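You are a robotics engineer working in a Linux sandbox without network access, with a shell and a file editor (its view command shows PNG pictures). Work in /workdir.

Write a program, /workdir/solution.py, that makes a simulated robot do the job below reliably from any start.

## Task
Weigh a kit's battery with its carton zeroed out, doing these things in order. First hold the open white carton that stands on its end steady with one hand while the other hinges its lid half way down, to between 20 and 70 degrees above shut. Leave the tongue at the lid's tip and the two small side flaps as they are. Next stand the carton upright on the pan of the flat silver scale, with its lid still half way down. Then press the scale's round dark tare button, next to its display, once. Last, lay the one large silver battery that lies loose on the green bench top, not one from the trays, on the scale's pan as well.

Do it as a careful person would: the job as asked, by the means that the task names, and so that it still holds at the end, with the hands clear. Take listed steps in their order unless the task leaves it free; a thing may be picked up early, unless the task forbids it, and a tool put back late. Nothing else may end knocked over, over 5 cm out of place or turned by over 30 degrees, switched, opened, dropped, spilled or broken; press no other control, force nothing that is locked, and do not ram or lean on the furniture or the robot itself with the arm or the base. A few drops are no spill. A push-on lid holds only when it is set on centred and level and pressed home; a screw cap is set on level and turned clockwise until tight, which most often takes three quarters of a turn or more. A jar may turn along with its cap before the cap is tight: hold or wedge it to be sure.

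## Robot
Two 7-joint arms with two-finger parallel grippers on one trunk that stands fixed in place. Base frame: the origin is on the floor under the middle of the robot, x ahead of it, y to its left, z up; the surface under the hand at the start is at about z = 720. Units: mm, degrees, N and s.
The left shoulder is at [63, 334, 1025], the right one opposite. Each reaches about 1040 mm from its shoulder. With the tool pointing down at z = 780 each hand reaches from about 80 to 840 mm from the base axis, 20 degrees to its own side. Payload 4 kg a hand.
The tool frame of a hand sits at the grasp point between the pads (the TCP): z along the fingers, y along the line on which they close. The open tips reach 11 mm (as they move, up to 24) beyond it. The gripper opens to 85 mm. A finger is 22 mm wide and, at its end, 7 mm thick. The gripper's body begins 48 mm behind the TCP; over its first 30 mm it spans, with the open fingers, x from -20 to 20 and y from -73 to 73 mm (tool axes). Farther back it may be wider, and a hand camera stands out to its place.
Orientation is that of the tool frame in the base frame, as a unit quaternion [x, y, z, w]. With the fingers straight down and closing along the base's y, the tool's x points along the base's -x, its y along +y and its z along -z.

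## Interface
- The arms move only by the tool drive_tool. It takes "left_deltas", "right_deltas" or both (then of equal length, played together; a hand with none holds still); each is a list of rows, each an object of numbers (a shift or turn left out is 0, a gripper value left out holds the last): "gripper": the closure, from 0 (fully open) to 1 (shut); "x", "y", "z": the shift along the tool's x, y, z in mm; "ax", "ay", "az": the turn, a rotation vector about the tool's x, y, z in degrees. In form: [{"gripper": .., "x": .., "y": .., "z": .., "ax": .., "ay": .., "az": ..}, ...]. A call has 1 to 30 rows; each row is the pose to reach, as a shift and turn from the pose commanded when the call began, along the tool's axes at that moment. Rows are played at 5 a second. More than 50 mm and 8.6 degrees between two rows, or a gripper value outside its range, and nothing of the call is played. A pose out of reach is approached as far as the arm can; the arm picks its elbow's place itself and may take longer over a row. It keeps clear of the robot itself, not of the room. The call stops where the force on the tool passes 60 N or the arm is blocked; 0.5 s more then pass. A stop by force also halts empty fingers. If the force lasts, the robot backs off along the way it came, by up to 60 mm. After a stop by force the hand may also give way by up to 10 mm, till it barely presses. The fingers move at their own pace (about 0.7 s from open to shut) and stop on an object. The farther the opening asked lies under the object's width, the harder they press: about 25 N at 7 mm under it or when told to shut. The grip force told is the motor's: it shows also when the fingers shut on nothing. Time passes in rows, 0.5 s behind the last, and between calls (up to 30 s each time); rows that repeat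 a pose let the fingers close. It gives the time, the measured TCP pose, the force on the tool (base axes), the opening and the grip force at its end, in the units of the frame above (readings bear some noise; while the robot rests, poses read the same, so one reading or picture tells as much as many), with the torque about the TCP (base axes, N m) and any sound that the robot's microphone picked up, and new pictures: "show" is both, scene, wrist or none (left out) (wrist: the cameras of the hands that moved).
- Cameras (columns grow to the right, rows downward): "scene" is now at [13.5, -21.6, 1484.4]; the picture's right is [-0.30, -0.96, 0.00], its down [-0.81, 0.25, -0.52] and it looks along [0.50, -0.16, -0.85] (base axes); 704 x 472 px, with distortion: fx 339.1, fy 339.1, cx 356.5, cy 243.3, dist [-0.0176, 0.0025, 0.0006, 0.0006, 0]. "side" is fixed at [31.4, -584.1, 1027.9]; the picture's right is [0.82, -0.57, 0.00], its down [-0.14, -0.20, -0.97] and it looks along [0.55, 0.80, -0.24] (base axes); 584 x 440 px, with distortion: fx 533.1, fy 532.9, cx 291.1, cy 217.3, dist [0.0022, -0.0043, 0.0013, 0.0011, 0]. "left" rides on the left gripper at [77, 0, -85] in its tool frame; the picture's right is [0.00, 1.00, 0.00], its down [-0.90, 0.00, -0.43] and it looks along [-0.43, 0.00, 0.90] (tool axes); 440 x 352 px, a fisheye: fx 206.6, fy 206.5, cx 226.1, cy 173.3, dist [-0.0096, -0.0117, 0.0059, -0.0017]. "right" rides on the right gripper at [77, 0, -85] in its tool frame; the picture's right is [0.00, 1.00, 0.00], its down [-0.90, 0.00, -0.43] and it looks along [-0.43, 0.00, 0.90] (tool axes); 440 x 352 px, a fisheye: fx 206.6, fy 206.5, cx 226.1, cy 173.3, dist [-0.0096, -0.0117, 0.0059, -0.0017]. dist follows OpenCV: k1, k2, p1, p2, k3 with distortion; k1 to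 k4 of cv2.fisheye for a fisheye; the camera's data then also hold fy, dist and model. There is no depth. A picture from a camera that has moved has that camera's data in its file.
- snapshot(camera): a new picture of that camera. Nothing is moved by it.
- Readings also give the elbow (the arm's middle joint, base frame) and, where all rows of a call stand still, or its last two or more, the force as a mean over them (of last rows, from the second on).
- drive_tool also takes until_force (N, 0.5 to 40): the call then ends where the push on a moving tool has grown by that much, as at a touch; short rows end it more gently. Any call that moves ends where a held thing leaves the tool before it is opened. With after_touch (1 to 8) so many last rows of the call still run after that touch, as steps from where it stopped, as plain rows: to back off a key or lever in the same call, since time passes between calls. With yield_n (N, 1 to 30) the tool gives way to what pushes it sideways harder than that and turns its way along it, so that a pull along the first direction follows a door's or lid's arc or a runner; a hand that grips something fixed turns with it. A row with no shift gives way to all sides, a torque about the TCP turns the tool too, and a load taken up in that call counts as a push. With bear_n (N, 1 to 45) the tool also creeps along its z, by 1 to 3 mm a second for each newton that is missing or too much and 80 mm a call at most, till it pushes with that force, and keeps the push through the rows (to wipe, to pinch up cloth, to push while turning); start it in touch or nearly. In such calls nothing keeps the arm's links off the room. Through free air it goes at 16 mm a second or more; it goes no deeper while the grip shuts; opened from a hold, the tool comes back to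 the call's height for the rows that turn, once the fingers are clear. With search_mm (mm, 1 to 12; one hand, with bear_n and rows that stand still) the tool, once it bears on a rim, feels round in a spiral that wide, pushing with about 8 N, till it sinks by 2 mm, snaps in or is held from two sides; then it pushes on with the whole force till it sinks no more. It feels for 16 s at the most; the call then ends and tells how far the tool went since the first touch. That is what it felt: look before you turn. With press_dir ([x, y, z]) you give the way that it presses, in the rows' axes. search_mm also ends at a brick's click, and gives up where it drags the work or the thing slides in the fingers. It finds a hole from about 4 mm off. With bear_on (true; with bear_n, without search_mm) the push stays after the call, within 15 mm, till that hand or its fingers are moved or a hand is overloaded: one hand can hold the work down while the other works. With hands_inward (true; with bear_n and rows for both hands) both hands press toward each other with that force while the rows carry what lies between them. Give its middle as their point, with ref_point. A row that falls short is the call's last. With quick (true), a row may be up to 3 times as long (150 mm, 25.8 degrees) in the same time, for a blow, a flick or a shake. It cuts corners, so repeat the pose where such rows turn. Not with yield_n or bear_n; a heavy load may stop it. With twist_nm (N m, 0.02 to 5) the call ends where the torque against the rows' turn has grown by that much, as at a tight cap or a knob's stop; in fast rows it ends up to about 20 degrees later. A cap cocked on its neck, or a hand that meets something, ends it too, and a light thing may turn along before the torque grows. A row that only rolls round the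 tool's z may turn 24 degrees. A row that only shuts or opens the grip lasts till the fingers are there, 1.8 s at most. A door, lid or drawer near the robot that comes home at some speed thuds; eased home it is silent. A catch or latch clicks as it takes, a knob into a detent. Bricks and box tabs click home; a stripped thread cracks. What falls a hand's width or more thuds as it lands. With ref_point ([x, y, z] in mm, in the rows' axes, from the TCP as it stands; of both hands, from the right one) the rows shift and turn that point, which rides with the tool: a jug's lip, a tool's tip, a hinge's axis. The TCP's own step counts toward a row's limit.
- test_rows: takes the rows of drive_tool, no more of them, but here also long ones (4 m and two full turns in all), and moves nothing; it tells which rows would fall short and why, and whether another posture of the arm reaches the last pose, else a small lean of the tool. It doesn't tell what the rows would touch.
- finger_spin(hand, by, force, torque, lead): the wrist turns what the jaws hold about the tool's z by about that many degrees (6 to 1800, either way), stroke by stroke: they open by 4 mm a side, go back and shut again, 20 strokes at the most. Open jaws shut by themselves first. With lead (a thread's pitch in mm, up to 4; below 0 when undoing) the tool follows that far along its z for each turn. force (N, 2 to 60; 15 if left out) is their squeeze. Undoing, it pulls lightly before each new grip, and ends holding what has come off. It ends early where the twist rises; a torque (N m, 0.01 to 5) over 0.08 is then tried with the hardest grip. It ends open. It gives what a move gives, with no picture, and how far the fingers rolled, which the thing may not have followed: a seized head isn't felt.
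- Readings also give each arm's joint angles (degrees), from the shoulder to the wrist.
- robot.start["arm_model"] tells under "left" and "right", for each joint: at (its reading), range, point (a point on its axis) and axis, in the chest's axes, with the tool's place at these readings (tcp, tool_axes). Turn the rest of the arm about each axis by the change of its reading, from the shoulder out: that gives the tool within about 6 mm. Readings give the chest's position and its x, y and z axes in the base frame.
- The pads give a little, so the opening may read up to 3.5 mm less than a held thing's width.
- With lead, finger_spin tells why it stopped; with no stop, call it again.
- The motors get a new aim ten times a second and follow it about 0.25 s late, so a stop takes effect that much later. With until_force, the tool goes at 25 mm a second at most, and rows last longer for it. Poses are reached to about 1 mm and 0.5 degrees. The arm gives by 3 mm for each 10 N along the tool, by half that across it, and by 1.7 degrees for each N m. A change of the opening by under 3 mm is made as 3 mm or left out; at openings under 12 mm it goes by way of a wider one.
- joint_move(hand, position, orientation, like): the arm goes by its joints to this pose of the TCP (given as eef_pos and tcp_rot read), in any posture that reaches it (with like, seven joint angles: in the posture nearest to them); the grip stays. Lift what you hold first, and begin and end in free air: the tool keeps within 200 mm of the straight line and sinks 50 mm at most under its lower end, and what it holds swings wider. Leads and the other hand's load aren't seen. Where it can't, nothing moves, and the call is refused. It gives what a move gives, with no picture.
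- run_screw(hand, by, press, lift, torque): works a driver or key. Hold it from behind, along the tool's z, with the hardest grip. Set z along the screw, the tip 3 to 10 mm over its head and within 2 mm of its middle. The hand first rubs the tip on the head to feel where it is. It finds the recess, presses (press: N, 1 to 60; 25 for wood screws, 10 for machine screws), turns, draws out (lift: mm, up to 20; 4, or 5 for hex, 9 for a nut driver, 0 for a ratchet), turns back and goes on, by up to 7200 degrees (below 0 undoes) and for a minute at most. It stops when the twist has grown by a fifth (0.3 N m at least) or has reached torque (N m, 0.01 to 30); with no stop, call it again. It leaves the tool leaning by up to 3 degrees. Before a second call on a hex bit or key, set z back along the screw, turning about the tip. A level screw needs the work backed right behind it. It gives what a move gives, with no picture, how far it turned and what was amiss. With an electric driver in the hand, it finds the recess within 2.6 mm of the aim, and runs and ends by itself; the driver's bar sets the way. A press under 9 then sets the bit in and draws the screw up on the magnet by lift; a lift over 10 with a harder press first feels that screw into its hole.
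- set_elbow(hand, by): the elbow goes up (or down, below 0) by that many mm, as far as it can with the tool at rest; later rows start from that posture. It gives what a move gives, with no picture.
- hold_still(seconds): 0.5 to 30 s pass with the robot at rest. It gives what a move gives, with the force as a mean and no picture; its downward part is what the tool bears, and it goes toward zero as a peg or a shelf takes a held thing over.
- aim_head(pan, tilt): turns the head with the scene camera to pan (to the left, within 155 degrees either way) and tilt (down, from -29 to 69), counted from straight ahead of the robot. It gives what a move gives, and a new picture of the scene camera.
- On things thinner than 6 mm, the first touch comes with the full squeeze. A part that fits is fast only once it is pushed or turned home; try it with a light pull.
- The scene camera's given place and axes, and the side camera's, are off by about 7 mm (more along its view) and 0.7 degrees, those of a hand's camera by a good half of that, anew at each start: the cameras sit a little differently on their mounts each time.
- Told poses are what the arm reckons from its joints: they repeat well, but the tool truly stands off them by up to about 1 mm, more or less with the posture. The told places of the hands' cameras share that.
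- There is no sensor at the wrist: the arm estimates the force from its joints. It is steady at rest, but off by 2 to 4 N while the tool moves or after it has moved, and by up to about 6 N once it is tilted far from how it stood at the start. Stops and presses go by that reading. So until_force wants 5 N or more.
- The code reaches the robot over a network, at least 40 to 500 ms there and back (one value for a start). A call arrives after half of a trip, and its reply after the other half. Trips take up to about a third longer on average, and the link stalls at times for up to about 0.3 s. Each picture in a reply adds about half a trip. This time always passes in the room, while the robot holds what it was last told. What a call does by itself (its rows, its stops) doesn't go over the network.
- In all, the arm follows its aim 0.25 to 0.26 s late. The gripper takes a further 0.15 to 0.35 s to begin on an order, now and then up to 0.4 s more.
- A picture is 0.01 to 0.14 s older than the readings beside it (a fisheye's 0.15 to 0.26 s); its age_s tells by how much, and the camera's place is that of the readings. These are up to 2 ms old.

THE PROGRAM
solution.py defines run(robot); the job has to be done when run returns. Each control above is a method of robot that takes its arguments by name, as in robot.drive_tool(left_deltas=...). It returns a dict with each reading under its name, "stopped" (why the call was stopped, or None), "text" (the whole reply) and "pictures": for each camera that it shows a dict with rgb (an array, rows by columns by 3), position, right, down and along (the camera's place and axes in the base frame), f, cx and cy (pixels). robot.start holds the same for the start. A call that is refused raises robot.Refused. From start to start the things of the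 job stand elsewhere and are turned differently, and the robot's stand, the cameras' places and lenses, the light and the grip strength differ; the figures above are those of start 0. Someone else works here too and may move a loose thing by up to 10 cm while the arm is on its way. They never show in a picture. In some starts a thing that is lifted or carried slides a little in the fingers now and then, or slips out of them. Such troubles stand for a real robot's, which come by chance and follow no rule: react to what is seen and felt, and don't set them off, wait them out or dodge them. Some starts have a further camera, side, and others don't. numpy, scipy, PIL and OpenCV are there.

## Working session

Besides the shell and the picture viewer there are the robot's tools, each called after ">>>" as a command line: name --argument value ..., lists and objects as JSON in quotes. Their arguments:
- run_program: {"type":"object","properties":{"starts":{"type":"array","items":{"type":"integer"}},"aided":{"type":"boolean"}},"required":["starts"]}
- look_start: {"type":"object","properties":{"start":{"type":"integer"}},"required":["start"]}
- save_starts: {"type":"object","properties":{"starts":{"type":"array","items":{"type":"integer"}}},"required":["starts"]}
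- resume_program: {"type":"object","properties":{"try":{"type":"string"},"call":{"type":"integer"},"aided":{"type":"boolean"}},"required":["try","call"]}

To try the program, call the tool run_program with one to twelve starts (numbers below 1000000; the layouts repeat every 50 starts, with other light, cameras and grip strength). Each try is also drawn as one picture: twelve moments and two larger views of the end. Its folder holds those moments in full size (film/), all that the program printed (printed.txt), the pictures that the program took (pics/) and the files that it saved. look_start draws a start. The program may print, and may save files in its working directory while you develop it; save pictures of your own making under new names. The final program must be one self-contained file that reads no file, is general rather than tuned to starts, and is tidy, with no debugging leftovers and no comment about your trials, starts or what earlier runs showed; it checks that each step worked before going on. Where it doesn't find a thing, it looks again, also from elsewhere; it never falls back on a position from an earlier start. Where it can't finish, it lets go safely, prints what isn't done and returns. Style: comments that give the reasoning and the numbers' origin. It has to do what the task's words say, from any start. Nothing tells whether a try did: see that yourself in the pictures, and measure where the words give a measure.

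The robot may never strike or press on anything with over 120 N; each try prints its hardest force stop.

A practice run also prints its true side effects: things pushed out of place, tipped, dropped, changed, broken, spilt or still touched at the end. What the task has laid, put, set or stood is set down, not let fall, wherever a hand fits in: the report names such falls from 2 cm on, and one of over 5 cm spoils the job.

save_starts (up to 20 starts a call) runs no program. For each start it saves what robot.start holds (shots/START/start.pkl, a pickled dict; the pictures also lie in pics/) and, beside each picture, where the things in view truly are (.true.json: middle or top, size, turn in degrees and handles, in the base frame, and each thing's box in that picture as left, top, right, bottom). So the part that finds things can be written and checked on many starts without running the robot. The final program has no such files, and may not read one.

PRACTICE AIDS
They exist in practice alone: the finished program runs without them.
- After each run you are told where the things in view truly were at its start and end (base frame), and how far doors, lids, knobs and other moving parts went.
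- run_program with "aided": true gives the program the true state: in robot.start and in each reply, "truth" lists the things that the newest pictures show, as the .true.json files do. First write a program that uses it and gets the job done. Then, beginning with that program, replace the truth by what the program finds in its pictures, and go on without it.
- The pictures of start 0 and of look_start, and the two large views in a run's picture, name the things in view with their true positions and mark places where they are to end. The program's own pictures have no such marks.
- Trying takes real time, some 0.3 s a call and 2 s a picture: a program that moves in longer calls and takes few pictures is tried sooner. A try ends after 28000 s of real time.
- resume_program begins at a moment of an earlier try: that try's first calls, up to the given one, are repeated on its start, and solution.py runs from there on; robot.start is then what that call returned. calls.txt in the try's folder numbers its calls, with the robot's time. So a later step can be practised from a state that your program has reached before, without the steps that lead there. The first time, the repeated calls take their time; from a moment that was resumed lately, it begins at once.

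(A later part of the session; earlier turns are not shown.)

```bash
cd /workdir && cat src/f_job.py
```

```text
# --------------------------------------------------------------------------- the job

class Load:
    """A thing in the fingers, which the hand's camera keeps an eye on."""

    def __init__(self, body, hand, shape, foot, thing, release):
        self.body, self.hand, self.shape, self.foot = body, hand, shape, foot
        self.origin, self.width, self.release = thing, body.opening(hand), release
        # Later pictures are compared with how it looks now, which takes out the camera's error.
        seen = match(shape, thing, [body.look(hand)])
        self.score = seen.score
        self.first_seen = self.last_seen = seen.pose.within(body.pose(hand))
        self.truly = thing.within(seen.pose)

    def pose(self):
        return self.body.pose(self.hand).holding(self.last_seen).holding(self.truly)

    def tool_for(self, goal):
        return carrying(self.body.pose(self.hand), self.pose(), goal)

    def is_gone(self):
        """Empty fingers close by the squeeze that was asked for."""
        return self.body.opening(self.hand) < self.width - SQUEEZE / 2

    def has_slid(self, scale):
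        """Look at it; between the pads it can only sink and rock."""
        tool, view = self.body.pose(self.hand), self.body.look(self.hand)
        first, last = tool.holding(self.first_seen), tool.holding(self.last_seen)

        def near(pose, spread):
            return fit(self.shape, pose, [view], spread, shifts=UP[None], axis=tool.R[:, 1], pivot=tool.p)

        # It cannot sink through what is under it. Little having happened is the likelier
        # case, so a pose farther off has to fit clearly better.
        floor = resting(scale, first).p[2] - 6
        seen = near(last, 1.5)
        others = [near(first.at_height(z), 4.0) for z in np.arange(first.p[2], floor, -9.0)]
        best = max((found for found in others if found.pose.p[2] > floor), key=lambda found: found.score, default=seen)
        seen = best if best.score > seen.score + 0.12 else seen
        self.score = seen.score
        # Half of its room over the pan, which is twice what the fit wavers by.
        limit = 9.0 if self.shape is CELL else 5.0
        if np.linalg.norm(seen.pose.world(self.foot) - last.world(self.foot), axis=1).max() < limit:
            return False
        self.last_seen = seen.pose.within(tool)
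        return True

    def resting_place(self, scale):
        """Where it is; but from the scale's rim or button, back toward where it was taken."""
        now = self.pose()
        for place in in_steps([spot(now.p, now.yaw), spot(self.origin.p, now.yaw)], 5.0, 5.0):
            foot = place.world(self.foot)
            if inside_pan(scale, foot) > 0 or off_scale(scale, foot).min() > 12:
                break
        return resting(scale, place)


def display_picture(view, scale):
    """The display as seen from straight above, without its mean brightness."""
    x, y = np.meshgrid(np.arange(-10, 10.1, 0.5), np.arange(-27, 27.1, 0.5))
    grey = view.sample(view.grey, scale.world(np.stack([x, y, 0 * x], axis=-1) + (*DISPLAY_AT, SCALE_H)))
    return grey - np.median(grey)


def has_moved(pose, before):
    """Whether two poses differ by more than twice the error of one that was found from afar."""
    return np.linalg.norm(pose.p - before.p) > 15 or abs(wrap(pose.yaw - before.yaw)) > 20


class Job:
    """The steps. Each looks afresh at what it needs, so after a trouble it can be run again."""

    def __init__(self, robot):
        self.body = Body(robot)
        self.scale = self.carton = self.cell = self.clutter = None
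        self.lid = LID_OPEN
        self.hold = self.load = None
        self.troubles = 0        # in the step at hand
        self.cramped = 0         # how often the hand met something where the battery now lies
        self.tared = False

    # ---- looking

    def get_ready(self):
        for hand in HANDS:
            self.body.grip(hand, FULL_OPENING)
            self.body.mount[hand] += mount_error(self.body.look(hand), self.body.pose(hand))
        self.body.call("aim_head", pan=0, tilt=60)

    def look_round(self, with_cell=False):
        """Find the things with all three cameras, from one pair of lookouts after another."""
        for turn in range(len(LOOKOUTS)):
            # After repeated trouble the first pair may be what misleads, so begin with another.
            for hand, pose in LOOKOUTS[(turn + self.troubles // 2) % len(LOOKOUTS)].items():
                self.body.send(hand, pose)
            views = [self.body.look(camera) for camera in CAMERAS]
            error = head_error(views[2], views[:2])
            views[2].place += error
            scale = find_scale(views, self.scale)
            carton = scale and find_carton(views, scale, self.carton, self.lid)
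            cell = carton and (find_cell(views, scale, self.cell) if with_cell else self.cell)
            if carton and (cell or not with_cell):
                self.scale, self.carton, self.cell, self.clutter = scale, carton, cell, Clutter(views)
                self.body.mount["scene"] += error
                return
        raise Trouble(("the battery" if carton else "the standing carton" if scale else "the scale")
                      + " is not to be seen")

    def carton_field(self):
        """Distances to all but the carton and the scale, each with the air that it hides from the cameras."""
        return self.clutter.without((self.carton, 75, 55, math.inf), (self.scale, 130, 105, math.inf))

    def cell_field(self):
        """Likewise for the battery, which hides little air: what is higher beside it is a neighbour."""
        return self.clutter.without((self.cell, 85, 45, 60), (self.scale, 130, 105, math.inf))

    def still_there(self, name, shape, pose, view):
        """The thing's exact pose from close by; someone may have moved it meanwhile."""
        found = fit(shape, pose, [view], 4.0).pose
        least = NEAR_MATCH if pose.p[2] < PAN_Z else PAN_MATCH
        if has_moved(found, pose) or match(shape, found, [view]).score < least:
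            raise Trouble(f"{name} is not where it was")
        return found

    def see_carton(self, hand):
        self.carton = self.still_there("the carton", carton_shape(self.lid), self.carton, self.body.look(hand))

    def see_cell(self, hand):
        self.cell = self.still_there("the battery", CELL, self.cell, self.body.look(hand))

    def scale_has_moved(self):
        """With the carton and an arm over it less of it shows, so a new place has to fit far better."""
        views = [self.body.look(camera, carton_balls(self.carton)) for camera in CAMERAS]
        found = find_scale(views, self.scale)
        moved = (found is not None and has_moved(found, self.scale)
                 and match(SCALE, found, views).score > match(SCALE, self.scale, views).score + 0.15)
        self.scale = found if moved else self.scale
        return moved

    # ---- moving

    def begin(self, hand, route, opening):
        """Park the other hand and swing to a route's start; False if the robot finds no way."""
        self.body.send(other(hand), PARK[other(hand)])
        self.body.grip(hand, opening)
        try:
            self.body.enter(hand, route)
        except Refusal:
            return False
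        return True

    def set_down(self, goal):
        """Lower the load on to this pose until it is felt to stand, and open the fingers."""
        hand, low = self.load.hand, self.load.tool_for(goal)
        self.body.drive(hand, [low.shifted(UP * max(8.0, self.load.pose().p[2] - goal.p[2]))], 8.0, 3.0, until_force=10)
        # Short rows keep the push near 10 N, though the stop comes 0.25 s late. They go on
        # for more than the scale's height, so that nothing is let go of in the air. The force
        # reading may jump as the arm sets off, so a touch that comes early is tried once more.
        for _ in range(2):
            self.body.drive(hand, [low.shifted(-UP * 22)], 1.5, 2.0, until_force=5)
            if self.body.pose(hand).p[2] < low.p[2] + 4:
                break
        self.body.grip(hand, self.load.release)
        self.load = None

    def unload(self):
        """Be rid of the load, and note where it is to be looked for."""
        load = self.load
        place = resting(self.scale, load.pose()) if load.is_gone() else load.resting_place(self.scale)
        if load.shape is CELL:
            self.cell = place
        else:
            self.carton = place
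        if load.is_gone():
            self.load = None
        else:
            self.set_down(place)

    def let_go(self):
        """Set down what is held, and take both hands up and out to their sides."""
        # The higher hand goes first: it may be in the lower one's way.
        for hand in sorted(HANDS, key=lambda hand: -self.body.pose(hand).p[2]):
            if self.load and self.load.hand == hand:
                self.unload()
            self.body.send(hand, PARK[hand])
        self.hold = None

    # ---- the carton

    def take_carton(self):
        self.look_round()
        plans = plan_holds(self.body, self.carton, self.lid, self.carton_field())
        # After repeated trouble, try the next hold in line.
        skip = min(self.troubles // 2, len(plans) - 1)
        hold = next((hold for _, hold, route in plans[skip:] if self.begin(hold.hand, route, hold.opening)), None)
        if hold is None:
            raise Trouble("no hand has a way to the carton")
        # Look before each stretch; at 42 mm the fingertips are about to pass the carton's edge.
        for short, step in ((75.0, 35.0), (42.0, 12.0), (0.0, 12.0)):
            self.see_carton(hold.hand)
            self.body.move(hold.hand, [hold.poses(self.carton)[-1].backed(short)], step)
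        self.close_on_carton(hold)

    def close_on_carton(self, hold):
        self.see_carton(hold.hand)
        width = self.body.grip(hold.hand, hold.width - SQUEEZE)
        # The pads have centred and squared it, and it still stands.
        tool = self.body.pose(hold.hand)
        closing = unit(tool.R[:, 1] * (1, 1, 0))
        azimuth = math.degrees(math.atan2(tool.R[1, 2], tool.R[0, 2]))
        self.carton = spot(self.carton.p - closing * closing.dot(self.carton.p - tool.p), azimuth - hold.side)
        self.hold = hold
        self.note_carton_held()
        # The pads give, so the opening may read up to 3.5 mm under the width.
        if not -3.5 < width - hold.width < 2.5 or self.load.score < NEAR_MATCH:
            self.body.grip(hold.hand, hold.opening)
            self.hold = self.load = None
            raise Trouble(f"the fingers did not close on the carton (opening {width:.0f} mm)")

    def note_carton_held(self):
        self.load = Load(self.body, self.hold.hand, carton_shape(self.lid), CARTON_FOOT, self.carton, self.hold.opening)

    def fold_lid(self):
        self.take_carton()
        holder, pusher = self.hold.hand, other(self.hold.hand)
        far = heading(self.carton.yaw + self.hold.side)
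        self.lid, aim = lid_angle(self.body.look(holder), self.carton, self.lid), self.hold.lid_aim
        for _ in range(3):
            if self.lid <= LID_DONE:
                break
            route, lean, slant = plan_push(self.body, pusher, self.carton, far, self.body.balls(holder), self.lid)
            if route.cost > 200:
                raise Trouble("the free hand has no way to the lid")
            way_in, arc, way_back = push_poses(self.carton, far, self.lid, aim, lean, slant)
            self.body.grip(pusher, 0.0)
            self.body.enter(pusher, route)
            self.body.move(pusher, way_in[1:2], 25.0)
            # The lid gives under less than the arm can feel: 12 N mean that something else was met.
            met = (self.body.drive(pusher, way_in[2:], 12.0, until_force=12)
                   or self.body.drive(pusher, arc, 3.0, 3.0, until_force=12))
            self.body.move(pusher, [self.body.pose(pusher).backed(60.0), way_in[0]] if met else way_back, 25.0)
            self.lid = lid_angle(self.body.look(holder), self.carton, self.lid if met else LID_GOAL)
            # A lid that stayed too high is given more, but not so much that it could end under 30.
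            aim = max(aim - 0.8 * (self.lid - LID_GOAL), self.hold.lid_aim - 15.0)
        self.body.send(pusher, PARK[pusher])
        self.check_lid()
        self.note_carton_held()

    def carry_carton(self, stops):
        """Carry it along, leg by leg; False as soon as it has slid in the fingers."""
        for leg in legs(stops, self.scale):
            self.body.move(self.hold.hand, [self.load.tool_for(step) for step in leg], 14.0, 4.5)
            slid = self.load.has_slid(self.scale)
            self.carton = self.load.pose()
            if self.load.is_gone() or self.load.score < FAR_MATCH:
                raise Trouble("the carton is no longer seen in the fingers")
            if slid:
                return False
        return True

    def regrip_carton(self):
        """Stand the carton down, and take it at the right height again."""
        self.unload()
        self.see_carton(self.hold.hand)
        self.body.move(self.hold.hand, [self.hold.poses(self.carton)[-1]], 10.0, 4.0)
        self.close_on_carton(self.hold)

    def stand_carton(self):
        if self.load is None:
            self.fold_lid()
        hand, field = self.hold.hand, self.carton_field()
        for _ in range(10):
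            stops = plan_stand(self.body, self.hold, self.carton, self.scale, field)
            if self.carry_carton(stops) and not self.scale_has_moved():
                break
            # After a small slide it goes on as it now hangs; after a long one the fingers are too near the lid.
            if self.body.pose(hand).p[2] - self.carton.p[2] > self.hold.height + 15:
                self.regrip_carton()
        else:
            raise Trouble("the carton keeps sliding in the fingers")
        self.carton = stops[-1].at_height(PAN_Z)
        self.set_down(self.carton)
        self.hold = None
        self.body.move(hand, [self.body.pose(hand).backed(70.0)], 15.0)
        self.see_carton(hand)
        self.lid = lid_angle(self.body.look(hand), self.carton, self.lid)
        self.body.rise(hand, 0.0)
        self.look_round()
        self.check_carton()

    def check_carton(self):
        # Poses found from afar are good to some 8 mm, and it was stood 15 mm inside.
        if inside_pan(self.scale, self.carton.world(CARTON_FOOT)) < -3:
            raise Trouble("the carton does not stand on the pan")
        self.check_lid()

    def check_lid(self):
        # The task's 20 to 70, less the measure's error at the end toward which the lid creeps.
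        if not 20 <= self.lid <= 66:
            raise Trouble(f"the lid stands at {self.lid:.0f} degrees")

    # ---- the button

    def tare(self):
        if self.tared:
            return
        if self.troubles:
            self.look_round()
            self.check_carton()
        plans = plan_press(self.body, self.scale, self.carton)
        hand, side = next(((hand, side) for _, hand, side, route in plans if self.begin(hand, route, 0.0)), (None, 0))
        if hand is None:
            raise Trouble("no hand has a way to the tare button")
        self.scale = self.still_there("the scale", SCALE, self.scale, self.body.look(hand))
        hover = press_pose(self.scale, side).shifted(UP * 45)
        self.body.move(hand, [hover])
        before = self.body.look(hand)
        self.scale = self.still_there("the scale", SCALE, self.scale, before)
        if button_shows([before], self.scale) < 0.25:
            raise Trouble("the tare button is not under the fingers")
        press = press_pose(self.scale, side)
        self.body.move(hand, [press.shifted(UP * 8)], 15.0)
        # Its 2 mm of travel and the arm's give at 7 N take less than these 10 mm. The way
        # back is part of the same call, so that the key is not held down.
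        rows = self.body.rows(hand, [press.shifted(-UP * depth) for depth in range(-6, 11, 2)]) + [{"z": -6}, {"z": -14}]
        reply = self.body.call("drive_tool", **{hand + "_deltas": rows}, until_force=7, after_touch=2)
        self.tared = "click" in str(reply.get("heard"))
        self.body.move(hand, [hover], 15.0)
        # A second press is made only if there was no click and the figures are as they were.
        change = np.abs(display_picture(self.body.look(hand), self.scale) - display_picture(before, self.scale))
        self.tared = self.tared or np.mean(change > 0.3) > 0.02
        self.body.rise(hand)
        if not self.tared:
            raise Trouble("the button did not click and the display did not change")

    # ---- the battery

    def reach_cell(self, hand, grasp):
        """Bring the open fingers down beside the battery; grasp gives their pose for its own."""
        # Look before each stretch. At 100 mm the fingertips are about to dip between the
        # neighbours, and at 16 mm they are just over the battery's top.
        self.see_cell(hand)
        self.body.move(hand, [grasp(self.cell).backed(100.0)])
        self.see_cell(hand)
        for short in (16.0, 16.0, 0.0):
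            pose = grasp(self.cell).backed(short)
            self.body.drive(hand, [pose], 5.0, until_force=8)
            self.see_cell(hand)
            if self.body.pose(hand).p[2] > pose.p[2] + 3:
                self.cramped += 1
                raise Trouble("the hand met something beside the battery")

    def sweep_rim(self):
        plans = plan_sweep(self.body, self.cell, self.scale)
        hand, route = next(((hand, route) for _, hand, route in plans if self.begin(hand, route, 0.0)), (None, None))
        if hand is None:
            raise Trouble("no hand has a way to the battery")
        self.body.move(hand, route.poses[1:2])
        # A battery that leans steeply wedges under the fingertip, and takes more than a touch to tip over.
        if not self.body.drive(hand, route.poses[2:3], 4.0, until_force=6):
            self.body.drive(hand, route.poses[3:], 4.0, until_force=18)
        self.body.rise(hand)

    def draw_cell_out(self):
        """Pinch the battery where there is room for the hand, and draw it off its neighbours."""
        plans = plan_pinch(self.body, self.cell, self.scale, self.cell_field())
        # After the hand has met something twice, try the next pinch in line.
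        plans = plans[min(self.cramped // 2, len(plans) - 1):]
        plan = next((plan for plan in plans if self.begin(plan[1], plan[3], plan[2].opening)), None)
        if plan is None:
            raise Trouble("no hand has a way to the battery")
        _, hand, pinch, _ = plan
        self.reach_cell(hand, lambda cell: pinch.poses(cell)[1])
        self.body.grip(hand, pinch.width - SQUEEZE)
        self.body.drive(hand, [pinch.poses(self.cell)[2]], 5.0, exact=False, until_force=10)
        self.body.grip(hand, pinch.opening)
        self.body.rise(hand)
        self.cramped = 0

    def move_cell(self):
        plans = plan_cell(self.body, self.cell, self.scale, self.carton, self.cell_field())
        plan = next((plan for plan in plans if self.begin(plan[1], plan[4], CELL_OPENING)), None)
        if plan is None:
            raise Trouble("no hand has a way to the battery")
        _, hand, flip, stops, _ = plan
        self.take_cell(hand, flip)
        for stop in stops:
            stopped = self.body.drive(hand, [self.load.tool_for(stop)], 18.0, 5.0)
            if self.load.is_gone():
                raise Trouble("the battery slipped out of the fingers")
            if stopped:
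                raise Trouble(f"the {hand} hand was stopped: {stopped}")
            # The fingers have only its 9 mm to hold by, so after a slide it is taken anew.
            if self.load.has_slid(self.scale) and stop is not stops[-1]:
                raise Trouble("the battery has slid in the fingers")
        self.cell = resting(self.scale, stops[-1])
        self.set_down(self.cell)
        self.body.move(hand, [self.body.pose(hand).backed(70.0)], 15.0)
        self.see_cell(hand)
        self.body.rise(hand, 0.0)

    def take_cell(self, hand, flip):
        # Should it have fallen near the button, the fingers stay over that.
        near_button = np.linalg.norm(self.scale.local(self.cell.p) - (*BUTTON_AT, SCALE_H)) < 45
        self.reach_cell(hand, lambda cell: cell_grasp(cell, flip).backed(BUTTON_RISE * near_button))
        width = self.body.grip(hand, CELL_W - SQUEEZE)
        if not -3.5 < width - CELL_W < 2.5:
            self.body.grip(hand, CELL_OPENING)
            raise Trouble(f"the fingers did not close on the battery (opening {width:.0f} mm)")
        # The pads have centred and squared it; along its length it lies where it was seen.
        tool = self.body.pose(hand)
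        along = tool.R[:, 0]
        held = spot(tool.p + along * along.dot(self.cell.p - tool.p), math.degrees(math.atan2(along[1], along[0])) - flip)
        self.load = Load(self.body, hand, CELL, CELL_BODY, held.at_height(self.cell.p[2]), CELL_W + 14.0)

    def cell_is_on_pan(self):
        return inside_pan(self.scale, self.cell.world(CELL_BODY)) > 0

    def lay_cell(self):
        self.look_round(with_cell=True)
        # If it slipped out over the rim it may lean on that, and cannot be taken as it lies.
        if off_scale(self.scale, self.cell.world(CELL_BODY)).min() < 6 and not lies_on_scale(self.cell, self.scale):
            self.sweep_rim()
            self.look_round(with_cell=True)
        for _ in range(4):
            if self.cell_is_on_pan():
                return self.check_carton()
            free = not self.cramped and any(has_room(self.cell, flip, self.scale, self.cell_field()) for flip in FLIPS)
            if free or lies_on_scale(self.cell, self.scale):
                self.move_cell()
            else:
                self.draw_cell_out()
            # On the pan it has just been seen from close by, which tells more than a look from afar.
            self.look_round(with_cell=not self.cell_is_on_pan())
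        raise Trouble("the battery does not lie on the pan")

    def attempt(self, step, tries):
        """Run a step till it has worked; after a trouble let go and begin it anew."""
        for self.troubles in range(tries):
            try:
                step()
                return True
            except Trouble as trouble:
                print(f"Trouble: {trouble}.")
            try:
                self.let_go()
            except Trouble as trouble:
                print(f"Trouble in letting go: {trouble}.")
        return False


def run(robot):
    job = Job(robot)
    steps = [("get the hands and cameras ready", job.get_ready, 2),
             ("hinge the carton's lid half way down", job.fold_lid, 6),
             ("stand the carton on the pan", job.stand_carton, 5),
             ("press the tare button", job.tare, 4),
             ("lay the battery on the pan", job.lay_cell, 10)]
    for number, (_, step, tries) in enumerate(steps):
        if not job.attempt(step, tries):
            print("Not done: " + "; ".join(name for name, _, _ in steps[number:]) + ".")
            return
    print(f"Done: the carton stands on the pan with its lid at about {job.lid:.0f} degrees, "
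          "the scale is tared and the battery lies on the pan.")
```

```bash
cd /workdir && cat src/e_plan.py
```

```text
# --------------------------------------------------------------------------- planning

SQUEEZE = 5.0            # asked for under a thing's width: half of the 25 N that 7 mm give
CELL_OPENING = 52.0
LID_GOAL = 45.0          # the middle of 20 to 70
LID_DONE = 60.0          # 70, less 4 for the measure and 6 for creeping back up


def carton_balls(carton):
    """Balls that cover the standing carton with its lid half way down."""
    centres = [(x, 0, z) for x in (-20, 0, 20) for z in (14, 38, 62, 86, 108)]
    return np.column_stack([carton.world(centres), np.full(len(centres), 18.0)])


def clutter_cost(field, balls, poses, most=120.0):
    """For the nearest that the balls come to things; the map makes these up to 35 mm too large."""
    steps = in_steps(poses, 20.0, 10.0)
    room = Clutter.room(field, np.array([placed(balls, pose) for pose in steps])).min()
    return min(most, 0.4 * float(shortfall(room, 25.0, -5.0)))


class Hold(NamedTuple):
    """A way to hold the carton: the fingers' heading from its own x, their pitch and height.

    From a narrow side (0 or 180) the fingers close on the broad faces; from the front
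    (90) on the narrow ones. Either way the top stays free and in the hand camera's view.
    """
    hand: str
    side: float
    pitch: float
    height: float

    @property
    def width(self):
        return CARTON_W if self.side == 90 else CARTON_D

    @property
    def opening(self):
        return min(FULL_OPENING, self.width + 40.0)

    @property
    def lid_aim(self):
        """Opposite a hold from the side the other hand pushes with its fingers' flat, and the lid
        ends 6 degrees higher than aimed at; from the front with their edge, and as much lower."""
        return LID_GOAL + (6.0 if self.side == 90 else -6.0)

    def poses(self, carton):
        """Above, before and at the carton."""
        azimuth = carton.yaw + self.side
        # The pads reach about 19 mm to each side of the TCP and are to lie on the card.
        short = 2.0 if self.side == 90 else 13.0
        hold = Pose(carton.p - heading(azimuth) * short + UP * self.height, aimed(azimuth, self.pitch))
        above = Pose(hold.p - heading(azimuth) * 52.0, aimed(azimuth, 60.0)).at_height(SWING_Z)
        return [above, hold.backed(75.0), hold]


# Half way up, the fingers stay under the lid and over the scale; steeper than 34 degrees, the
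# camera would be in the other hand's way. The higher holds lift the wrist over a neighbour.
HOLDS = ([Hold(hand, side, pitch, 50.0) for hand in HANDS for side in (0, 180, 90) for pitch in (24.0, 34.0)]
         + [Hold(hand, side, 34.0, 62.0) for hand in HANDS for side in (0, 180)])

# The shut fingertips in the tool frame: the corners of their end, and those of the knee
# at which they have grown to full thickness.
FINGERTIPS = np.array([(x, side * y, z) for x in (-11, 11) for side in (-1, 1)
                       for y, z in ((7.0, TIP), (12.5, TIP - 6.5))])


def push_pose(carton, far, lid, lean, slant):
    """The shut fingers against the back of the lid when it stands at that angle.

    far points away from the holding hand. The fingers lean back as the open lid does,
    so that they pass under the tongue, and right themselves as it goes down; slant tips
    them away from the holding hand.
    """
    along, back = carton.R[:, 0], carton.R[:, 1]
    hinge = carton.world([0, CARTON_D / 2, CARTON_H])

    def ray(angle):
        return -back * cos(angle) + UP * sin(angle)

    finger = np.clip(lid + 8.0, 90.0, lean)
    R = tool_axes(-ray(finger) * cos(slant) - far * sin(slant), far)
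    corners = FINGERTIPS @ R.T
    depth = corners @ ray(lid + 90)
    touch = np.average(corners, axis=0, weights=np.exp(-(depth - depth.min()) / 6))
    # The foremost corner lies in the lid's plane, 14 mm up its 20 and at most 8 mm off
    # its middle: clear of the rim, the tongue and the flaps.
    return Pose(hinge - ray(lid + 90) * depth.min() + ray(lid) * (14.0 - touch @ ray(lid))
                + along * (8.0 * far - touch).dot(along), R)


def push_poses(carton, far, lid_now, lid_goal, lean, slant):
    """The way in from above, the arc of the push, and the way out again."""
    def behind(lid):
        return push_pose(carton, far, lid, lean, slant).shifted(
            12.0 * (carton.R[:, 1] * sin(lid) + UP * cos(lid)))

    start = behind(lid_now)
    way_in = [start.backed(60.0).at_height(SWING_Z), start.backed(60.0), start]
    count = max(2, math.ceil((lid_now - lid_goal) / 8))
    arc = [push_pose(carton, far, lid, lean, slant) for lid in np.linspace(lid_now, lid_goal, count)]
    clear = behind(lid_goal).shifted(carton.R[:, 1] * 15.0)
    return way_in, arc, [behind(lid_goal), clear, clear.shifted(far * 40.0).at_height(SWING_Z)]


def plan_push(body, hand, carton, far, others, lid_now):
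    """The best (route, lean, slant) for the hand that pushes the lid."""
    best = (NO_ROUTE, 126.0, 0.0)
    # Less lean is easier on the arm, but lets the fingers brush the tongue.
    for lean, slant, dislike in ((126.0, 0.0, 0), (126.0, 12.0, 3), (108.0, 0.0, 30), (108.0, 12.0, 33)):
        if best[0].cost < dislike:
            break
        way_in, arc, way_back = push_poses(carton, far, lid_now, LID_GOAL, lean, slant)
        route = plan_route(body.arms[hand], way_in + arc[::3] + way_back, body.angles(hand), others, 0.0)
        if route.cost + dislike < best[0].cost:
            best = (route._replace(cost=route.cost + dislike), lean, slant)
    return best


def plan_holds(body, carton, lid, field):
    """Holds that leave the other hand a way to the lid, if it is still open: [(cost, hold, route)]."""
    plans = []
    for hold in HOLDS:
        poses = hold.poses(carton)
        route = body.plan_alone(hold.hand, poses, hold.opening)
        if route.cost > 120:
            continue
        # From the front the open fingers have half the room, and higher up the carton may slide less far.
        cost = (route.cost + clutter_cost(field, hand_balls(hold.opening), poses, math.inf)
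                + 12 * (hold.side == 90 or hold.height > 50))
        if lid > LID_DONE:
            holder = body.arms[hold.hand].balls(route.trail[-1], poses[-1], hold.width)
            cost += plan_push(body, other(hold.hand), carton, heading(carton.yaw + hold.side), holder, lid)[0].cost
        plans.append((cost, hold, route))
    return sorted((plan for plan in plans if plan[0] < 250), key=lambda plan: plan[0])


def carrying(pose, thing, goal):
    """What becomes of a pose that rides with a thing when that is brought to the goal."""
    return goal.holding(pose.within(thing))


def in_tool(balls, pose):
    return np.column_stack([pose.local(balls[:, :3]), balls[:, 3]])


# Loads are carried low, so that one that slips falls less than 4 cm and the carton lands
# between the fingers. The battery's slides are harder to see, so it gets more room.
CARTON_CARRY_Z, CELL_CARRY_Z = PAN_Z + 10.0, PAN_Z + 15.0


def footprint(length, width):
    """Points along a rectangle's long sides, too close for a corner of the scale to get between."""
    return np.array([(x, y, 0) for x in np.linspace(-length / 2, length / 2, 5) for y in (-width / 2, width / 2)])


CARTON_FOOT, CELL_BODY = footprint(CARTON_W, CARTON_D), footprint(CELL_L, CELL_W)
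CELL_FOOT = np.vstack([CELL_BODY, (CELL_L / 2 + CELL_LEAD, 0, 0)])


def doorsteps(scale):
    """Points on the bench before the display, from which a load comes on beside the button."""
    return [scale.world([-SCALE_L / 2 - 70, y, 0]) for y in (10, 55)]


def button_cost(scale, stops, half_length):
    """For carrying a load over the button, which it might press if it fell."""
    line = np.array([stop.world([(x * half_length, 0, 0) for x in (-1, 0, 1)]) for stop in in_steps(stops, 10.0, 10.0)])
    return 0.4 * float(shortfall(np.linalg.norm(scale.local(line)[..., :2] - BUTTON_AT, axis=-1).min(), 40.0, 10.0))


def plan_stand(body, hold, carton, scale, field):
    """The held carton's way to the pan, as its own poses; the last one is over its goal."""
    here = body.pose(hold.hand)
    load = np.vstack([hand_balls(hold.width), in_tool(carton_balls(carton), here)])
    # Straight there, or by way of a point before the scale, to keep off its neighbours.
    vias = [None] + (doorsteps(scale) if off_scale(scale, carton.p) > 0 else [])
    best = (math.inf,)
    for turn in sorted(range(-135, 136, 15), key=abs):
        if best[0] < 0.06 * abs(turn):
            break
        # Toward the corner farthest from the button, 15 mm inside the pan's edge: that
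        # leaves room for the hand at the button and for the battery.
        half = spot([0, 0, 0], carton.yaw + turn - scale.yaw).world(CARTON_FOOT).max(axis=0)[:2]
        goal = spot(scale.world([*(PAN_MIDDLE + PAN_HALF - half - 15.0), SCALE_H]), carton.yaw + turn)
        down = carrying(here, carton, goal)
        for via in vias:
            stops = [spot(carton.p, carton.yaw)] + ([] if via is None else [spot(via, carton.yaw + turn / 2)]) + [goal]
            stops = [stop.at_height(CARTON_CARRY_Z) for stop in stops]
            way = [carrying(here, carton, stop) for stop in stops]
            cost = (0.06 * abs(turn) + (via is not None) + clutter_cost(field, load, way)
                    + 0.3 * button_cost(scale, stops, CARTON_W / 2 - 10))
            if cost < best[0]:
                way += [down, *way_out(body.arms[hold.hand], down)]
                cost += body.plan(hold.hand, way, hold.width, keep_posture=True).cost
            if cost < best[0]:
                best = (cost, stops)
    if best[0] > 200:
        raise Trouble("the holding hand has no way to the pan")
    return best[1]


def legs(stops, scale):
    """The carton's way cut into legs, after each of which the hand camera checks the hold.

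    The scale slides on the bench under less force than the arm can feel, so a carton that
    has sunk in the fingers would shove it along: near its rim the legs are a third as long.
    """
    steps = in_steps(stops, 13.0, 4.0)
    cut, leg = [], []
    for step in steps:
        leg.append(step)
        near_rim = off_scale(scale, step.world(CARTON_FOOT)).min() < 15 and off_scale(scale, step.p) > -10
        if near_rim or len(leg) == 3 or step is steps[0] or step is steps[-1]:
            cut, leg = cut + [leg], []
    return cut


def press_pose(scale, side):
    """The shut fingertips on the button's top, the camera toward this side of the scale."""
    return Pose(scale.world([*BUTTON_AT, SCALE_H + BUTTON_RISE + TIP]), downward(scale.yaw + side))


def plan_press(body, scale, carton):
    """Ways to the tare button: [(cost, hand, side, route)], best first."""
    plans = []
    for hand in HANDS:
        # From the display's end the camera sees both the button and the display.
        for side in (180.0, 150.0, 210.0):
            press = press_pose(scale, side)
            route = body.plan_alone(hand, [over(body.arms[hand], press), press.shifted(UP * 45), press], 0.0)
            room = gap(placed(hand_balls(0.0), press), carton_balls(carton))
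            plans.append((route.cost + shortfall(room, 25.0, 0.0) + 0.1 * abs(side - 180), hand, side, route))
    return sorted((plan for plan in plans if plan[0] < 150), key=lambda plan: plan[0])


FLIPS = (0.0, 180.0)     # the hand's camera is over the battery's lead, or over its plain end


def cell_grasp(cell, flip):
    """Fingers down across the battery's body, their tips 1.5 mm over what it lies on."""
    return Pose(cell.p + UP * (TIP + 1.0), downward(cell.yaw + flip))


def cell_balls(cell):
    centres = [(x, 0, 15) for x in (-18, 0, 18, CELL_L / 2 + CELL_LEAD - 12)]
    return np.column_stack([cell.world(centres), np.full(len(centres), 16.0)])


def cell_goals(scale, carton, flip):
    """For each heading, the place on the pan with most room: [(cost, pose)], best first."""
    shifts = np.array([(x, y, 0) for x in range(-56, 57, 7) for y in range(-56, 57, 7)]) @ scale.R.T
    goals = []
    for yaw in YAWS:
        middle = spot(scale.world([*PAN_MIDDLE, SCALE_H]), scale.yaw + yaw)
        balls = np.vstack([placed(hand_balls(CELL_OPENING), cell_grasp(middle, flip)), cell_balls(middle)])
        room = gap(balls + np.pad(shifts, ((0, 0), (0, 1)))[:, None], carton_balls(carton))
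        cost = shortfall(inside_pan(scale, middle.world(CELL_FOOT) + shifts[:, None]), 20.0, 0.0) + shortfall(room, 28.0, 3.0)
        goals.append((cost.min(), middle.shifted(shifts[np.argmin(cost)])))
    return sorted(goals, key=lambda goal: goal[0])


def detour(field, start, end):
    """The point by way of which the battery gets from start to end with most room."""
    vias = np.array([(x, y, BENCH_Z) for x in range(200, 720, 20) for y in range(-300, 400, 20)], float)
    # One ball stands for the battery with its lead, whichever way it is turned.
    way = np.concatenate([rod(np.broadcast_to(start, vias.shape), vias, 60.0, 12),
                          rod(vias, np.broadcast_to(end, vias.shape), 60.0, 12)], axis=1)
    way[..., 2] = CELL_CARRY_Z
    lengths = np.column_stack([np.linalg.norm(vias - start, axis=1), np.linalg.norm(vias - end, axis=1)])
    tight = np.maximum(0, 20.0 - Clutter.room(field, way)) ** 2
    cost = lengths.sum(axis=1) + (tight * np.repeat(lengths, 12, axis=1) / 12).sum(axis=1) / 100
    return vias[np.argmin(cost)]


def open_bench(scale, field):
    """The place with most room on that part of the bench which both hands reach."""
    places = np.array([(x, y, BENCH_Z + 10, 0) for x in range(280, 421, 20) for y in range(-60, 121, 20)], float)
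    return np.array([*places[np.argmax(hand_room(scale, field, places)), :2], BENCH_Z])


def lies_on_scale(cell, scale):
    """With its middle nearer to the rim than its place is known, it may just as well lean on it."""
    return off_scale(scale, cell.p) < -8


def scale_distance(scale, points):
    """How far points are from the scale's body; below 0 they are inside it."""
    beside, above = off_scale(scale, points), points[..., 2] - PAN_Z
    return np.hypot(np.maximum(beside, 0), np.maximum(above, 0)) + np.minimum(np.maximum(beside, above), 0)


def hand_room(scale, field, balls):
    """How far balls surely stay from all things, the scale included; the map may be 10 mm too hopeful."""
    return np.minimum(Clutter.room(field, balls) - 10.0, scale_distance(scale, balls[..., :3]) - balls[..., 3])


def has_room(cell, flip, scale, field):
    """Whether the open hand fits down over the battery."""
    hand = placed(hand_balls(CELL_OPENING), cell_grasp(cell, flip))
    return lies_on_scale(cell, scale) or hand_room(scale, field, hand).min() > 0


def cell_ways(cell, scale, carton, field, flip):
    """Ways of the battery to the pan, as its own poses: [(cost, stops)]."""
    goals = cell_goals(scale, carton, flip)[:6]
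    if off_scale(scale, cell.p) < 0:
        return [(cost, [cell, goal]) for cost, goal in goals]
    ways = []
    for doorstep in doorsteps(scale):
        via = detour(field, cell.p, doorstep)
        share = np.linalg.norm(via - cell.p) / (np.linalg.norm(via - cell.p) + np.linalg.norm(doorstep - via))
        # It is turned over the open bench, and goes on to the scale as it is to lie.
        ways += [(cost, [cell, spot(via, cell.yaw + share * wrap(goal.yaw - cell.yaw)), spot(doorstep, goal.yaw), goal])
                 for cost, goal in goals]
    return ways


def plan_cell(body, cell, scale, carton, field):
    """Ways to move the battery, [(cost, hand, flip, stops, route)], best first.

    They end on the pan, or, if no hand reaches both it and the battery, on the open bench.
    """
    plans = []
    for relay in (False, True):
        for flip in (flip for flip in FLIPS if has_room(cell, flip, scale, field)):
            grasp = cell_grasp(cell, flip)
            load = np.vstack([hand_balls(CELL_W), in_tool(cell_balls(cell), grasp)])
            ways = ([(0.0, [cell, spot(open_bench(scale, field), cell.yaw)])] if relay
                    else cell_ways(cell, scale, carton, field, flip))
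            best = dict.fromkeys(HANDS, (math.inf,))
            for cost, stops in ways:
                stops = [stop.at_height(CELL_CARRY_Z) for stop in stops]
                way = [cell_grasp(stop, flip) for stop in stops]
                passing = np.array([placed(load, pose) for pose in in_steps(way, 20.0, 10.0)])
                cost += (0.04 * abs(wrap(stops[-1].yaw - cell.yaw)) + button_cost(scale, stops, CELL_L / 2)
                         + shortfall(gap(passing, carton_balls(carton)).min(), 20.0, 0.0)
                         + clutter_cost(field, hand_balls(CELL_OPENING), [grasp, grasp.shifted(UP * 60)])
                         + clutter_cost(field, hand_balls(CELL_W), way))
                for hand in (hand for hand in HANDS if cost < best[hand][0]):
                    arm = body.arms[hand]
                    route = body.plan_alone(hand, [over(arm, grasp), grasp.backed(60.0), grasp, *way,
                                                   *way_out(arm, way[-1])], CELL_OPENING)
                    if route.cost < 100 and cost + route.cost < best[hand][0]:
                        best[hand] = (cost + route.cost, hand, flip, stops, route)
            plans += [plan for plan in best.values() if plan[0] < 300]
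        if plans:
            break
    return sorted(plans, key=lambda plan: plan[0])


class Pinch(NamedTuple):
    """A hold on that part of the battery which is turned away from a neighbour.

    side is the heading of that part from the battery's own x. The wrist leans that way,
    and that way the battery is drawn out.
    """
    side: float
    width: float
    offset: float
    lean: float

    @property
    def opening(self):
        return self.width + 23.0

    def poses(self, cell):
        """Above and at the battery, and where it is let go of."""
        out, R = heading(cell.yaw + self.side), aimed(cell.yaw + self.side, 90.0 + self.lean)
        # The fingers swing on links 57 mm long, so the wider they stand the shorter they reach.
        reach = TIP - 57.0 + math.sqrt(57.0 ** 2 - (self.width / 2 - 6.0) ** 2)
        at = Pose(cell.p + out * self.offset - R[:, 2] * reach, R)
        at = at.at_height(BENCH_Z + 1.0 + reach * cos(self.lean) + 11.0 * sin(self.lean))
        # The open hand stands out by 55 mm more than the battery's side does.
        return [at.backed(100.0), at, at.shifted(out * 80.0 + UP)]


# Across one end of it, or from end to end along one side, 3 mm beside the wire.
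PINCHES = [Pinch(side, CELL_W, 18.0, 18.0) for side in (0, 180)] + [Pinch(side, CELL_L, 15.5, 8.0) for side in (90, 270)]


def plan_pinch(body, cell, scale, field):
    """Ways to draw the battery off its neighbours: [(cost, hand, pinch, route)], best first."""
    plans = []
    for pinch in PINCHES:
        poses = pinch.poses(cell)
        balls = np.array([placed(hand_balls(pinch.opening), pose) for pose in poses])
        if scale_distance(scale, balls[..., :3]).min() < 0:
            continue
        # The map is too coarse to tell what fits, but it does tell which is the least tight.
        cost = np.sum(np.maximum(0.0, 15.0 - hand_room(scale, field, balls)) ** 2) / 20
        routes = {hand: body.plan_alone(hand, [over(arm, poses[0]), *poses, *way_out(arm, poses[-1])], pinch.opening)
                  for hand, arm in body.arms.items()}
        hand = min(routes, key=lambda hand: routes[hand].cost)
        if routes[hand].cost < 100:
            plans.append((cost + routes[hand].cost, hand, pinch, routes[hand]))
    return sorted(plans, key=lambda plan: plan[0])


def plan_sweep(body, cell, scale):
    """Ways to push a battery that leans on the scale off its rim: [(cost, hand, route)], best first."""
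    middle = scale.local(cell.p)[:2]
    axis = np.argmax(np.abs(middle) - (SCALE_L / 2, SCALE_W / 2))
    out = scale.R[:, axis] * np.sign(middle[axis])
    # Its part over the rim stands 9 mm higher than the scale. The shut fingers go through
    # there, 2 mm higher than the button, and lean outward to keep the wrist off the carton.
    corners = cell.world(CELL_BODY)
    high = np.average(corners, axis=0, weights=np.exp(-off_scale(scale, corners) / 8))
    rim = high - out * off_scale(scale, high)
    R = tool_axes(-UP * cos(15.0) - out * sin(15.0), out)
    tips = Pose(rim - R[:, 2] * TIP, R).at_height(PAN_Z + BUTTON_RISE + 2 - (FINGERTIPS @ R.T)[:, 2].min())
    start, end = tips.shifted(out * (off_scale(scale, cell.world(CELL_FOOT)).min() - 30.0)), tips.shifted(out * 25.0)
    routes = {hand: body.plan_alone(hand, [over(arm, start.backed(60.0)), start.backed(60.0), start, end], 0.0)
              for hand, arm in body.arms.items()}
    return sorted(((route.cost, hand, route) for hand, route in routes.items() if route.cost < 100), key=lambda plan: plan[0])
```

```bash
cd /workdir && sed -n 55,190p runs/017_start22/log.txt | cut -c1-220
```

```text
  237 held #46 (471 234 753 y0 t0) 0.78  B(469 233 753 y0 t1)
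  244 DROPPED 6 C(704 203 738 y72 t0) B(522 195 720 y0 t22) S(650 180 720 y0 t0) lid 49
  244 PRINT Trouble: the battery slipped out of the fingers.
  244 > let_go
  264 < let_go
  273 find_scale #50 (650 181 720 y1 t0) S(650 180 720 y0 t0)
  273 find_carton #50 (703 204 738 y73 t0) C(704 203 738 y72 t0)
  273 find_cell #50 (552 232 738 y-108 t0) B(511 196 720 y0 t18)
  273 room 0.0 True 6 (100, 'rubber stamp')
  273 room 0.0 True 6 (100, 'rubber stamp')
  273 room 180.0 True 8 (147, 'rubber stamp')
  273 plan_cell [(137, 'left', 0.0, 8), (147, 'left', 180.0, 17), '(552 232 753 y-108 t0)', '(641 132 753 y1 t0)']
  303 still #51 battery (557 230 738 y-104 t0) 0.44 was (552 232 738 y-108 t0) B(511 196 720 y0 t18)
  306 still #52 battery (558 225 738 y-87 t0) 0.46 was (557 230 738 y-104 t0) B(511 196 720 y0 t18)
  312 still #53 battery (565 223 738 y-91 t0) 0.46 was (558 225 738 y-87 t0) B(511 196 720 y0 t18)
  315 still #54 battery (559 223 738 y-89 t0) 0.46 was (565 223 738 y-91 t0) B(511 196 720 y0 t18)
  318 still #55 battery (569 222 738 y-93 t0) 0.54 was (559 223 738 y-89 t0) B(511 196 720 y0 t18)
  323 PRINT Trouble: the fingers did not close on the battery (opening 24 mm).
  323 > let_go
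  337 < let_go
  356 find_scale #58 (649 181 720 y-0 t0) S(650 180 720 y0 t0)
  356 find_carton #58 (704 203 738 y74 t0) C(704 203 738 y72 t0)
  356 find_cell #58 (552 226 738 y-94 t0) B(511 196 720 y0 t18)
  356 room 0.0 True 11 (87, 'rubber stamp')
  356 room 0.0 True 11 (87, 'rubber stamp')
  356 room 180.0 True 11 (142, 'rubber stamp')
  356 plan_cell [(69, 'left', 180.0, 10), (85, 'left', 0.0, 9), '(552 226 753 y-94 t0)', '(639 132 753 y-0 t0)']
  376 still #59 battery (553 226 738 y-91 t0) 0.45 was (552 226 738 y-94 t0) B(511 196 720 y0 t18)
  379 still #60 battery (554 225 738 y-91 t0) 0.46 was (553 226 738 y-91 t0) B(511 196 720 y0 t18)
  385 still #61 battery (556 222 738 y-91 t0) 0.48 was (554 225 738 y-91 t0) B(511 196 720 y0 t18)
  387 still #62 battery (557 226 738 y-91 t0) 0.49 was (556 222 738 y-91 t0) B(511 196 720 y0 t18)
  390 still #63 battery (558 226 738 y-89 t0) 0.50 was (557 226 738 y-91 t0) B(511 196 720 y0 t18)
  395 PRINT Trouble: the fingers did not close on the battery (opening 24 mm).
  395 > let_go
  409 < let_go
  429 find_scale #66 (649 181 720 y0 t0) S(650 180 720 y0 t0)
  429 find_carton #66 (703 203 738 y74 t0) C(704 203 738 y72 t0)
  429 find_cell #66 (552 225 738 y-93 t0) B(511 196 720 y0 t18)
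  429 room 0.0 True 10 (86, 'rubber stamp')
  429 room 0.0 True 10 (86, 'rubber stamp')
  429 room 180.0 True 10 (141, 'rubber stamp')
  429 plan_cell [(69, 'left', 0.0, 8), (71, 'left', 180.0, 10), '(552 225 753 y-93 t0)', '(639 132 753 y0 t0)']
  453 still #67 battery (557 223 738 y-89 t0) 0.45 was (552 225 738 y-93 t0) B(511 196 720 y0 t18)
  456 still #68 battery (558 225 738 y-87 t0) 0.46 was (557 223 738 y-89 t0) B(511 196 720 y0 t18)
  462 still #69 battery (565 223 738 y-91 t0) 0.47 was (558 225 738 y-87 t0) B(511 196 720 y0 t18)
  465 still #70 battery (558 223 738 y-84 t0) 0.44 was (565 223 738 y-91 t0) B(511 196 720 y0 t18)
  468 still #71 battery (570 223 738 y-101 t0) 0.51 was (558 223 738 y-84 t0) B(511 196 720 y0 t18)
  471    stop stopped in row 1 (left hand): the force on the tool passed its limit at 60  None ('left', np.float64(770.9), np.float64(4.0))
  473 PRINT Trouble: the fingers did not close on the battery (opening 24 mm).
  473 > let_go
  487 < let_go
  493 find_scale #74 (651 179 720 y-1 t0) S(650 180 720 y0 t0)
  493 find_carton #74 (703 203 738 y76 t0) C(702 203 738 y73 t0)
  493 find_cell #74 None B(511 198 720 y-1 t18)
  511 find_scale #77 (651 179 720 y-0 t0) S(650 180 720 y0 t0)
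  511 find_carton #77 (700 203 738 y73 t0) C(702 203 738 y73 t0)
  511 find_cell #77 (551 224 738 y-85 t0) B(511 198 720 y-1 t18)
  511 room 0.0 True -7 (85, 'rubber stamp')
  511 room 0.0 True -7 (85, 'rubber stamp')
  511 room 180.0 True -7 (140, 'rubber stamp')
  511 plan_cell [(190, 'left', 0.0, 7), (203, 'left', 180.0, 17), '(551 224 753 y-85 t0)', '(641 131 753 y-0 t0)']
  532 still #78 battery (558 226 738 y-89 t0) 0.46 was (551 224 738 y-85 t0) B(511 198 720 y-1 t18)
  535 still #79 battery (559 225 738 y-85 t0) 0.46 was (558 226 738 y-89 t0) B(511 198 720 y-1 t18)
  541 still #80 battery (566 223 738 y-91 t0) 0.48 was (559 225 738 y-85 t0) B(511 198 720 y-1 t18)
  544 still #81 battery (559 224 738 y-88 t0) 0.45 was (566 223 738 y-91 t0) B(511 198 720 y-1 t18)
  547 still #82 battery (568 223 738 y-92 t0) 0.55 was (559 224 738 y-88 t0) B(511 198 720 y-2 t18)
  552 PRINT Trouble: the fingers did not close on the battery (opening 24 mm).
  552 > let_go
  566 < let_go
  572 find_scale #85 (652 178 720 y-1 t0) S(650 180 720 y0 t0)
  572 find_carton #85 (703 203 738 y76 t0) C(702 203 738 y73 t0)
  572 find_cell #85 (513 197 720 y-4 t0) B(511 198 720 y-2 t18)
  572 > sweep_rim
  606 < sweep_rim
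  612 find_scale #88 (653 184 720 y2 t0) S(650 180 720 y0 t0)
  612 find_carton #88 (707 206 738 y83 t0) C(702 203 738 y73 t0)
  612 find_cell #88 (489 199 720 y-1 t0) B(489 198 720 y-2 t11)
  612 room 0.0 False -15 (103, 'rubber stamp')
  612 room 180.0 False -22 (103, 'rubber stamp')
  612 > draw_cell_out
  612 plan_pinch [(72, 'right', 180, 8), (648, 'left', 90, 4), (653, 'right', 270, 5)]
  636 still #89 battery (494 200 720 y-2 t0) 0.69 was (489 199 720 y-1 t0) B(489 198 720 y-2 t11)
  639 still #90 battery (498 199 720 y-2 t0) 0.75 was (494 200 720 y-2 t0) B(489 198 720 y-2 t11)
  645 still #91 battery (501 199 720 y-2 t0) 0.71 was (498 199 720 y-2 t0) B(489 198 720 y-2 t11)
  648 still #92 battery (501 199 720 y-2 t0) 0.71 was (501 199 720 y-2 t0) B(489 198 720 y-2 t11)
  651 still #93 battery (500 198 720 y-1 t0) 0.71 was (501 199 720 y-2 t0) B(489 198 720 y-2 t11)
  663 < draw_cell_out
  663 REFUSED joint_move was refused: it found no way there; nothing moved
  667 REFUSED joint_move was refused: it found no way there; nothing moved
  676 find_scale #96 (653 184 720 y2 t0) S(650 180 720 y0 t0)
  676 find_carton #96 (708 205 738 y88 t0) C(702 203 738 y73 t0)
  676 find_cell #96 (408 200 720 y-2 t0) B(410 199 720 y-1 t0)
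  676 room 0.0 False 2 (143, 'rubber stamp')
  676 room 180.0 True 61 (161, 'sealed kit carton')
  676 room 0.0 False 2 (143, 'rubber stamp')
  676 room 180.0 True 61 (161, 'sealed kit carton')
  676 plan_cell [(166, 'left', 180.0, 22), '(408 200 753 y-2 t0)', '(440 220 753 y-0 t0)', '(471 233 753 y2 t0)', '(645 135 753 y2 t0)']
  700 still #97 battery (407 199 720 y-1 t0) 0.76 was (408 200 720 y-2 t0) B(410 199 720 y-1 t0)
  704 still #98 battery (410 199 720 y1 t0) 0.80 was (407 199 720 y-1 t0) B(410 199 720 y-1 t0)
  709 still #99 battery (411 200 720 y-0 t0) 0.81 was (410 199 720 y1 t0) B(410 199 720 y-1 t0)
  712 still #100 battery (411 200 720 y-0 t0) 0.80 was (411 200 720 y-0 t0) B(410 199 720 y-1 t0)
  715 still #101 battery (411 200 720 y-0 t0) 0.81 was (411 200 720 y-0 t0) B(410 199 720 y-1 t0)
  718 load #102 (411 200 720 y-1 t0) 0.81 off [-0.4 -0.6  0.1] -1.4 B(410 200 720 y0 t0)
  721    stop stopped in row 3 (left hand): the held thing left the tool; the commanded p None ('left', np.float64(777.6), np.float64(0.0))
  721 PRINT Trouble: the battery slipped out of the fingers.
  721 > let_go
  727 < let_go
  734 find_scale #105 (650 181 720 y0 t0) S(650 180 720 y0 t0)
  734 find_carton #105 (701 203 738 y73 t0) C(702 203 738 y73 t0)
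  734 find_cell #105 (404 200 720 y-2 t0) B(405 201 720 y-2 t0)
  734 room 0.0 False 2 (145, 'rubber stamp')
  734 room 180.0 True 64 (168, 'rubber stamp')
  734 room 0.0 False 2 (145, 'rubber stamp')
  734 room 180.0 True 64 (168, 'rubber stamp')
  734 plan_cell [(168, 'left', 180.0, 17), '(404 200 753 y-2 t0)', '(440 200 753 y-1 t0)', '(470 190 753 y0 t0)', '(641 132 753 y0 t0)']
  748 still #106 battery (406 198 720 y-1 t0) 0.74 was (404 200 720 y-2 t0) B(405 201 720 y-2 t0)
  752 still #107 battery (406 199 720 y-3 t0) 0.79 was (406 198 720 y-1 t0) B(405 201 720 y-2 t0)
  758 still #108 battery (407 200 720 y-1 t0) 0.80 was (406 199 720 y-3 t0) B(405 201 720 y-2 t0)
  760 still #109 battery (407 200 720 y-1 t0) 0.81 was (407 200 720 y-1 t0) B(405 201 720 y-2 t0)
  764 still #110 battery (407 201 720 y-2 t0) 0.80 was (407 200 720 y-1 t0) B(405 201 720 y-2 t0)
  767 load #111 (407 201 720 y-1 t0) 0.81 off [-0.3 -0.7  0.2] -1.2 B(406 201 720 y-1 t0)
  769 held #112 (404 200 753 y-2 t0) 0.75  B(403 199 753 y-1 t0)
  772 held #113 (440 199 752 y-0 t0) 0.81  B(439 199 752 y0 t0)
  775 held #114 (470 189 753 y0 t0) 0.77  B(469 190 753 y1 t0)
  780 held #115 (641 131 753 y0 t0) 0.58  B(640 131 753 y1 t0)
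  780 > set_down (641 132 738 y0 t0)
  787    stop stopped in row 14 (left hand): the force on the tool changed by as much as  None ('left', np.float64(762.8), np.float64(2.0))
  788 < set_down
  791 still #116 battery (639 132 738 y1 t0) 0.52 was (641 132 738 y0 t0) B(640 132 738 y1 t0)
  802 find_scale #119 (651 180 720 y-0 t0) S(650 180 720 y0 t0)
  802 find_carton #119 (700 203 738 y72 t0) C(702 203 738 y73 t0)
  802 PRINT Done: the carton stands on the pan with its lid at about 48 degrees, the scale is tared and the battery lies on the pan.
  802 END C(702 203 738 y73 t0) B(640 132 738 y1 t0) S(650 180 720 y0 t0) lid 50 closest (32, 'parts scoop', 'left', 788)
```

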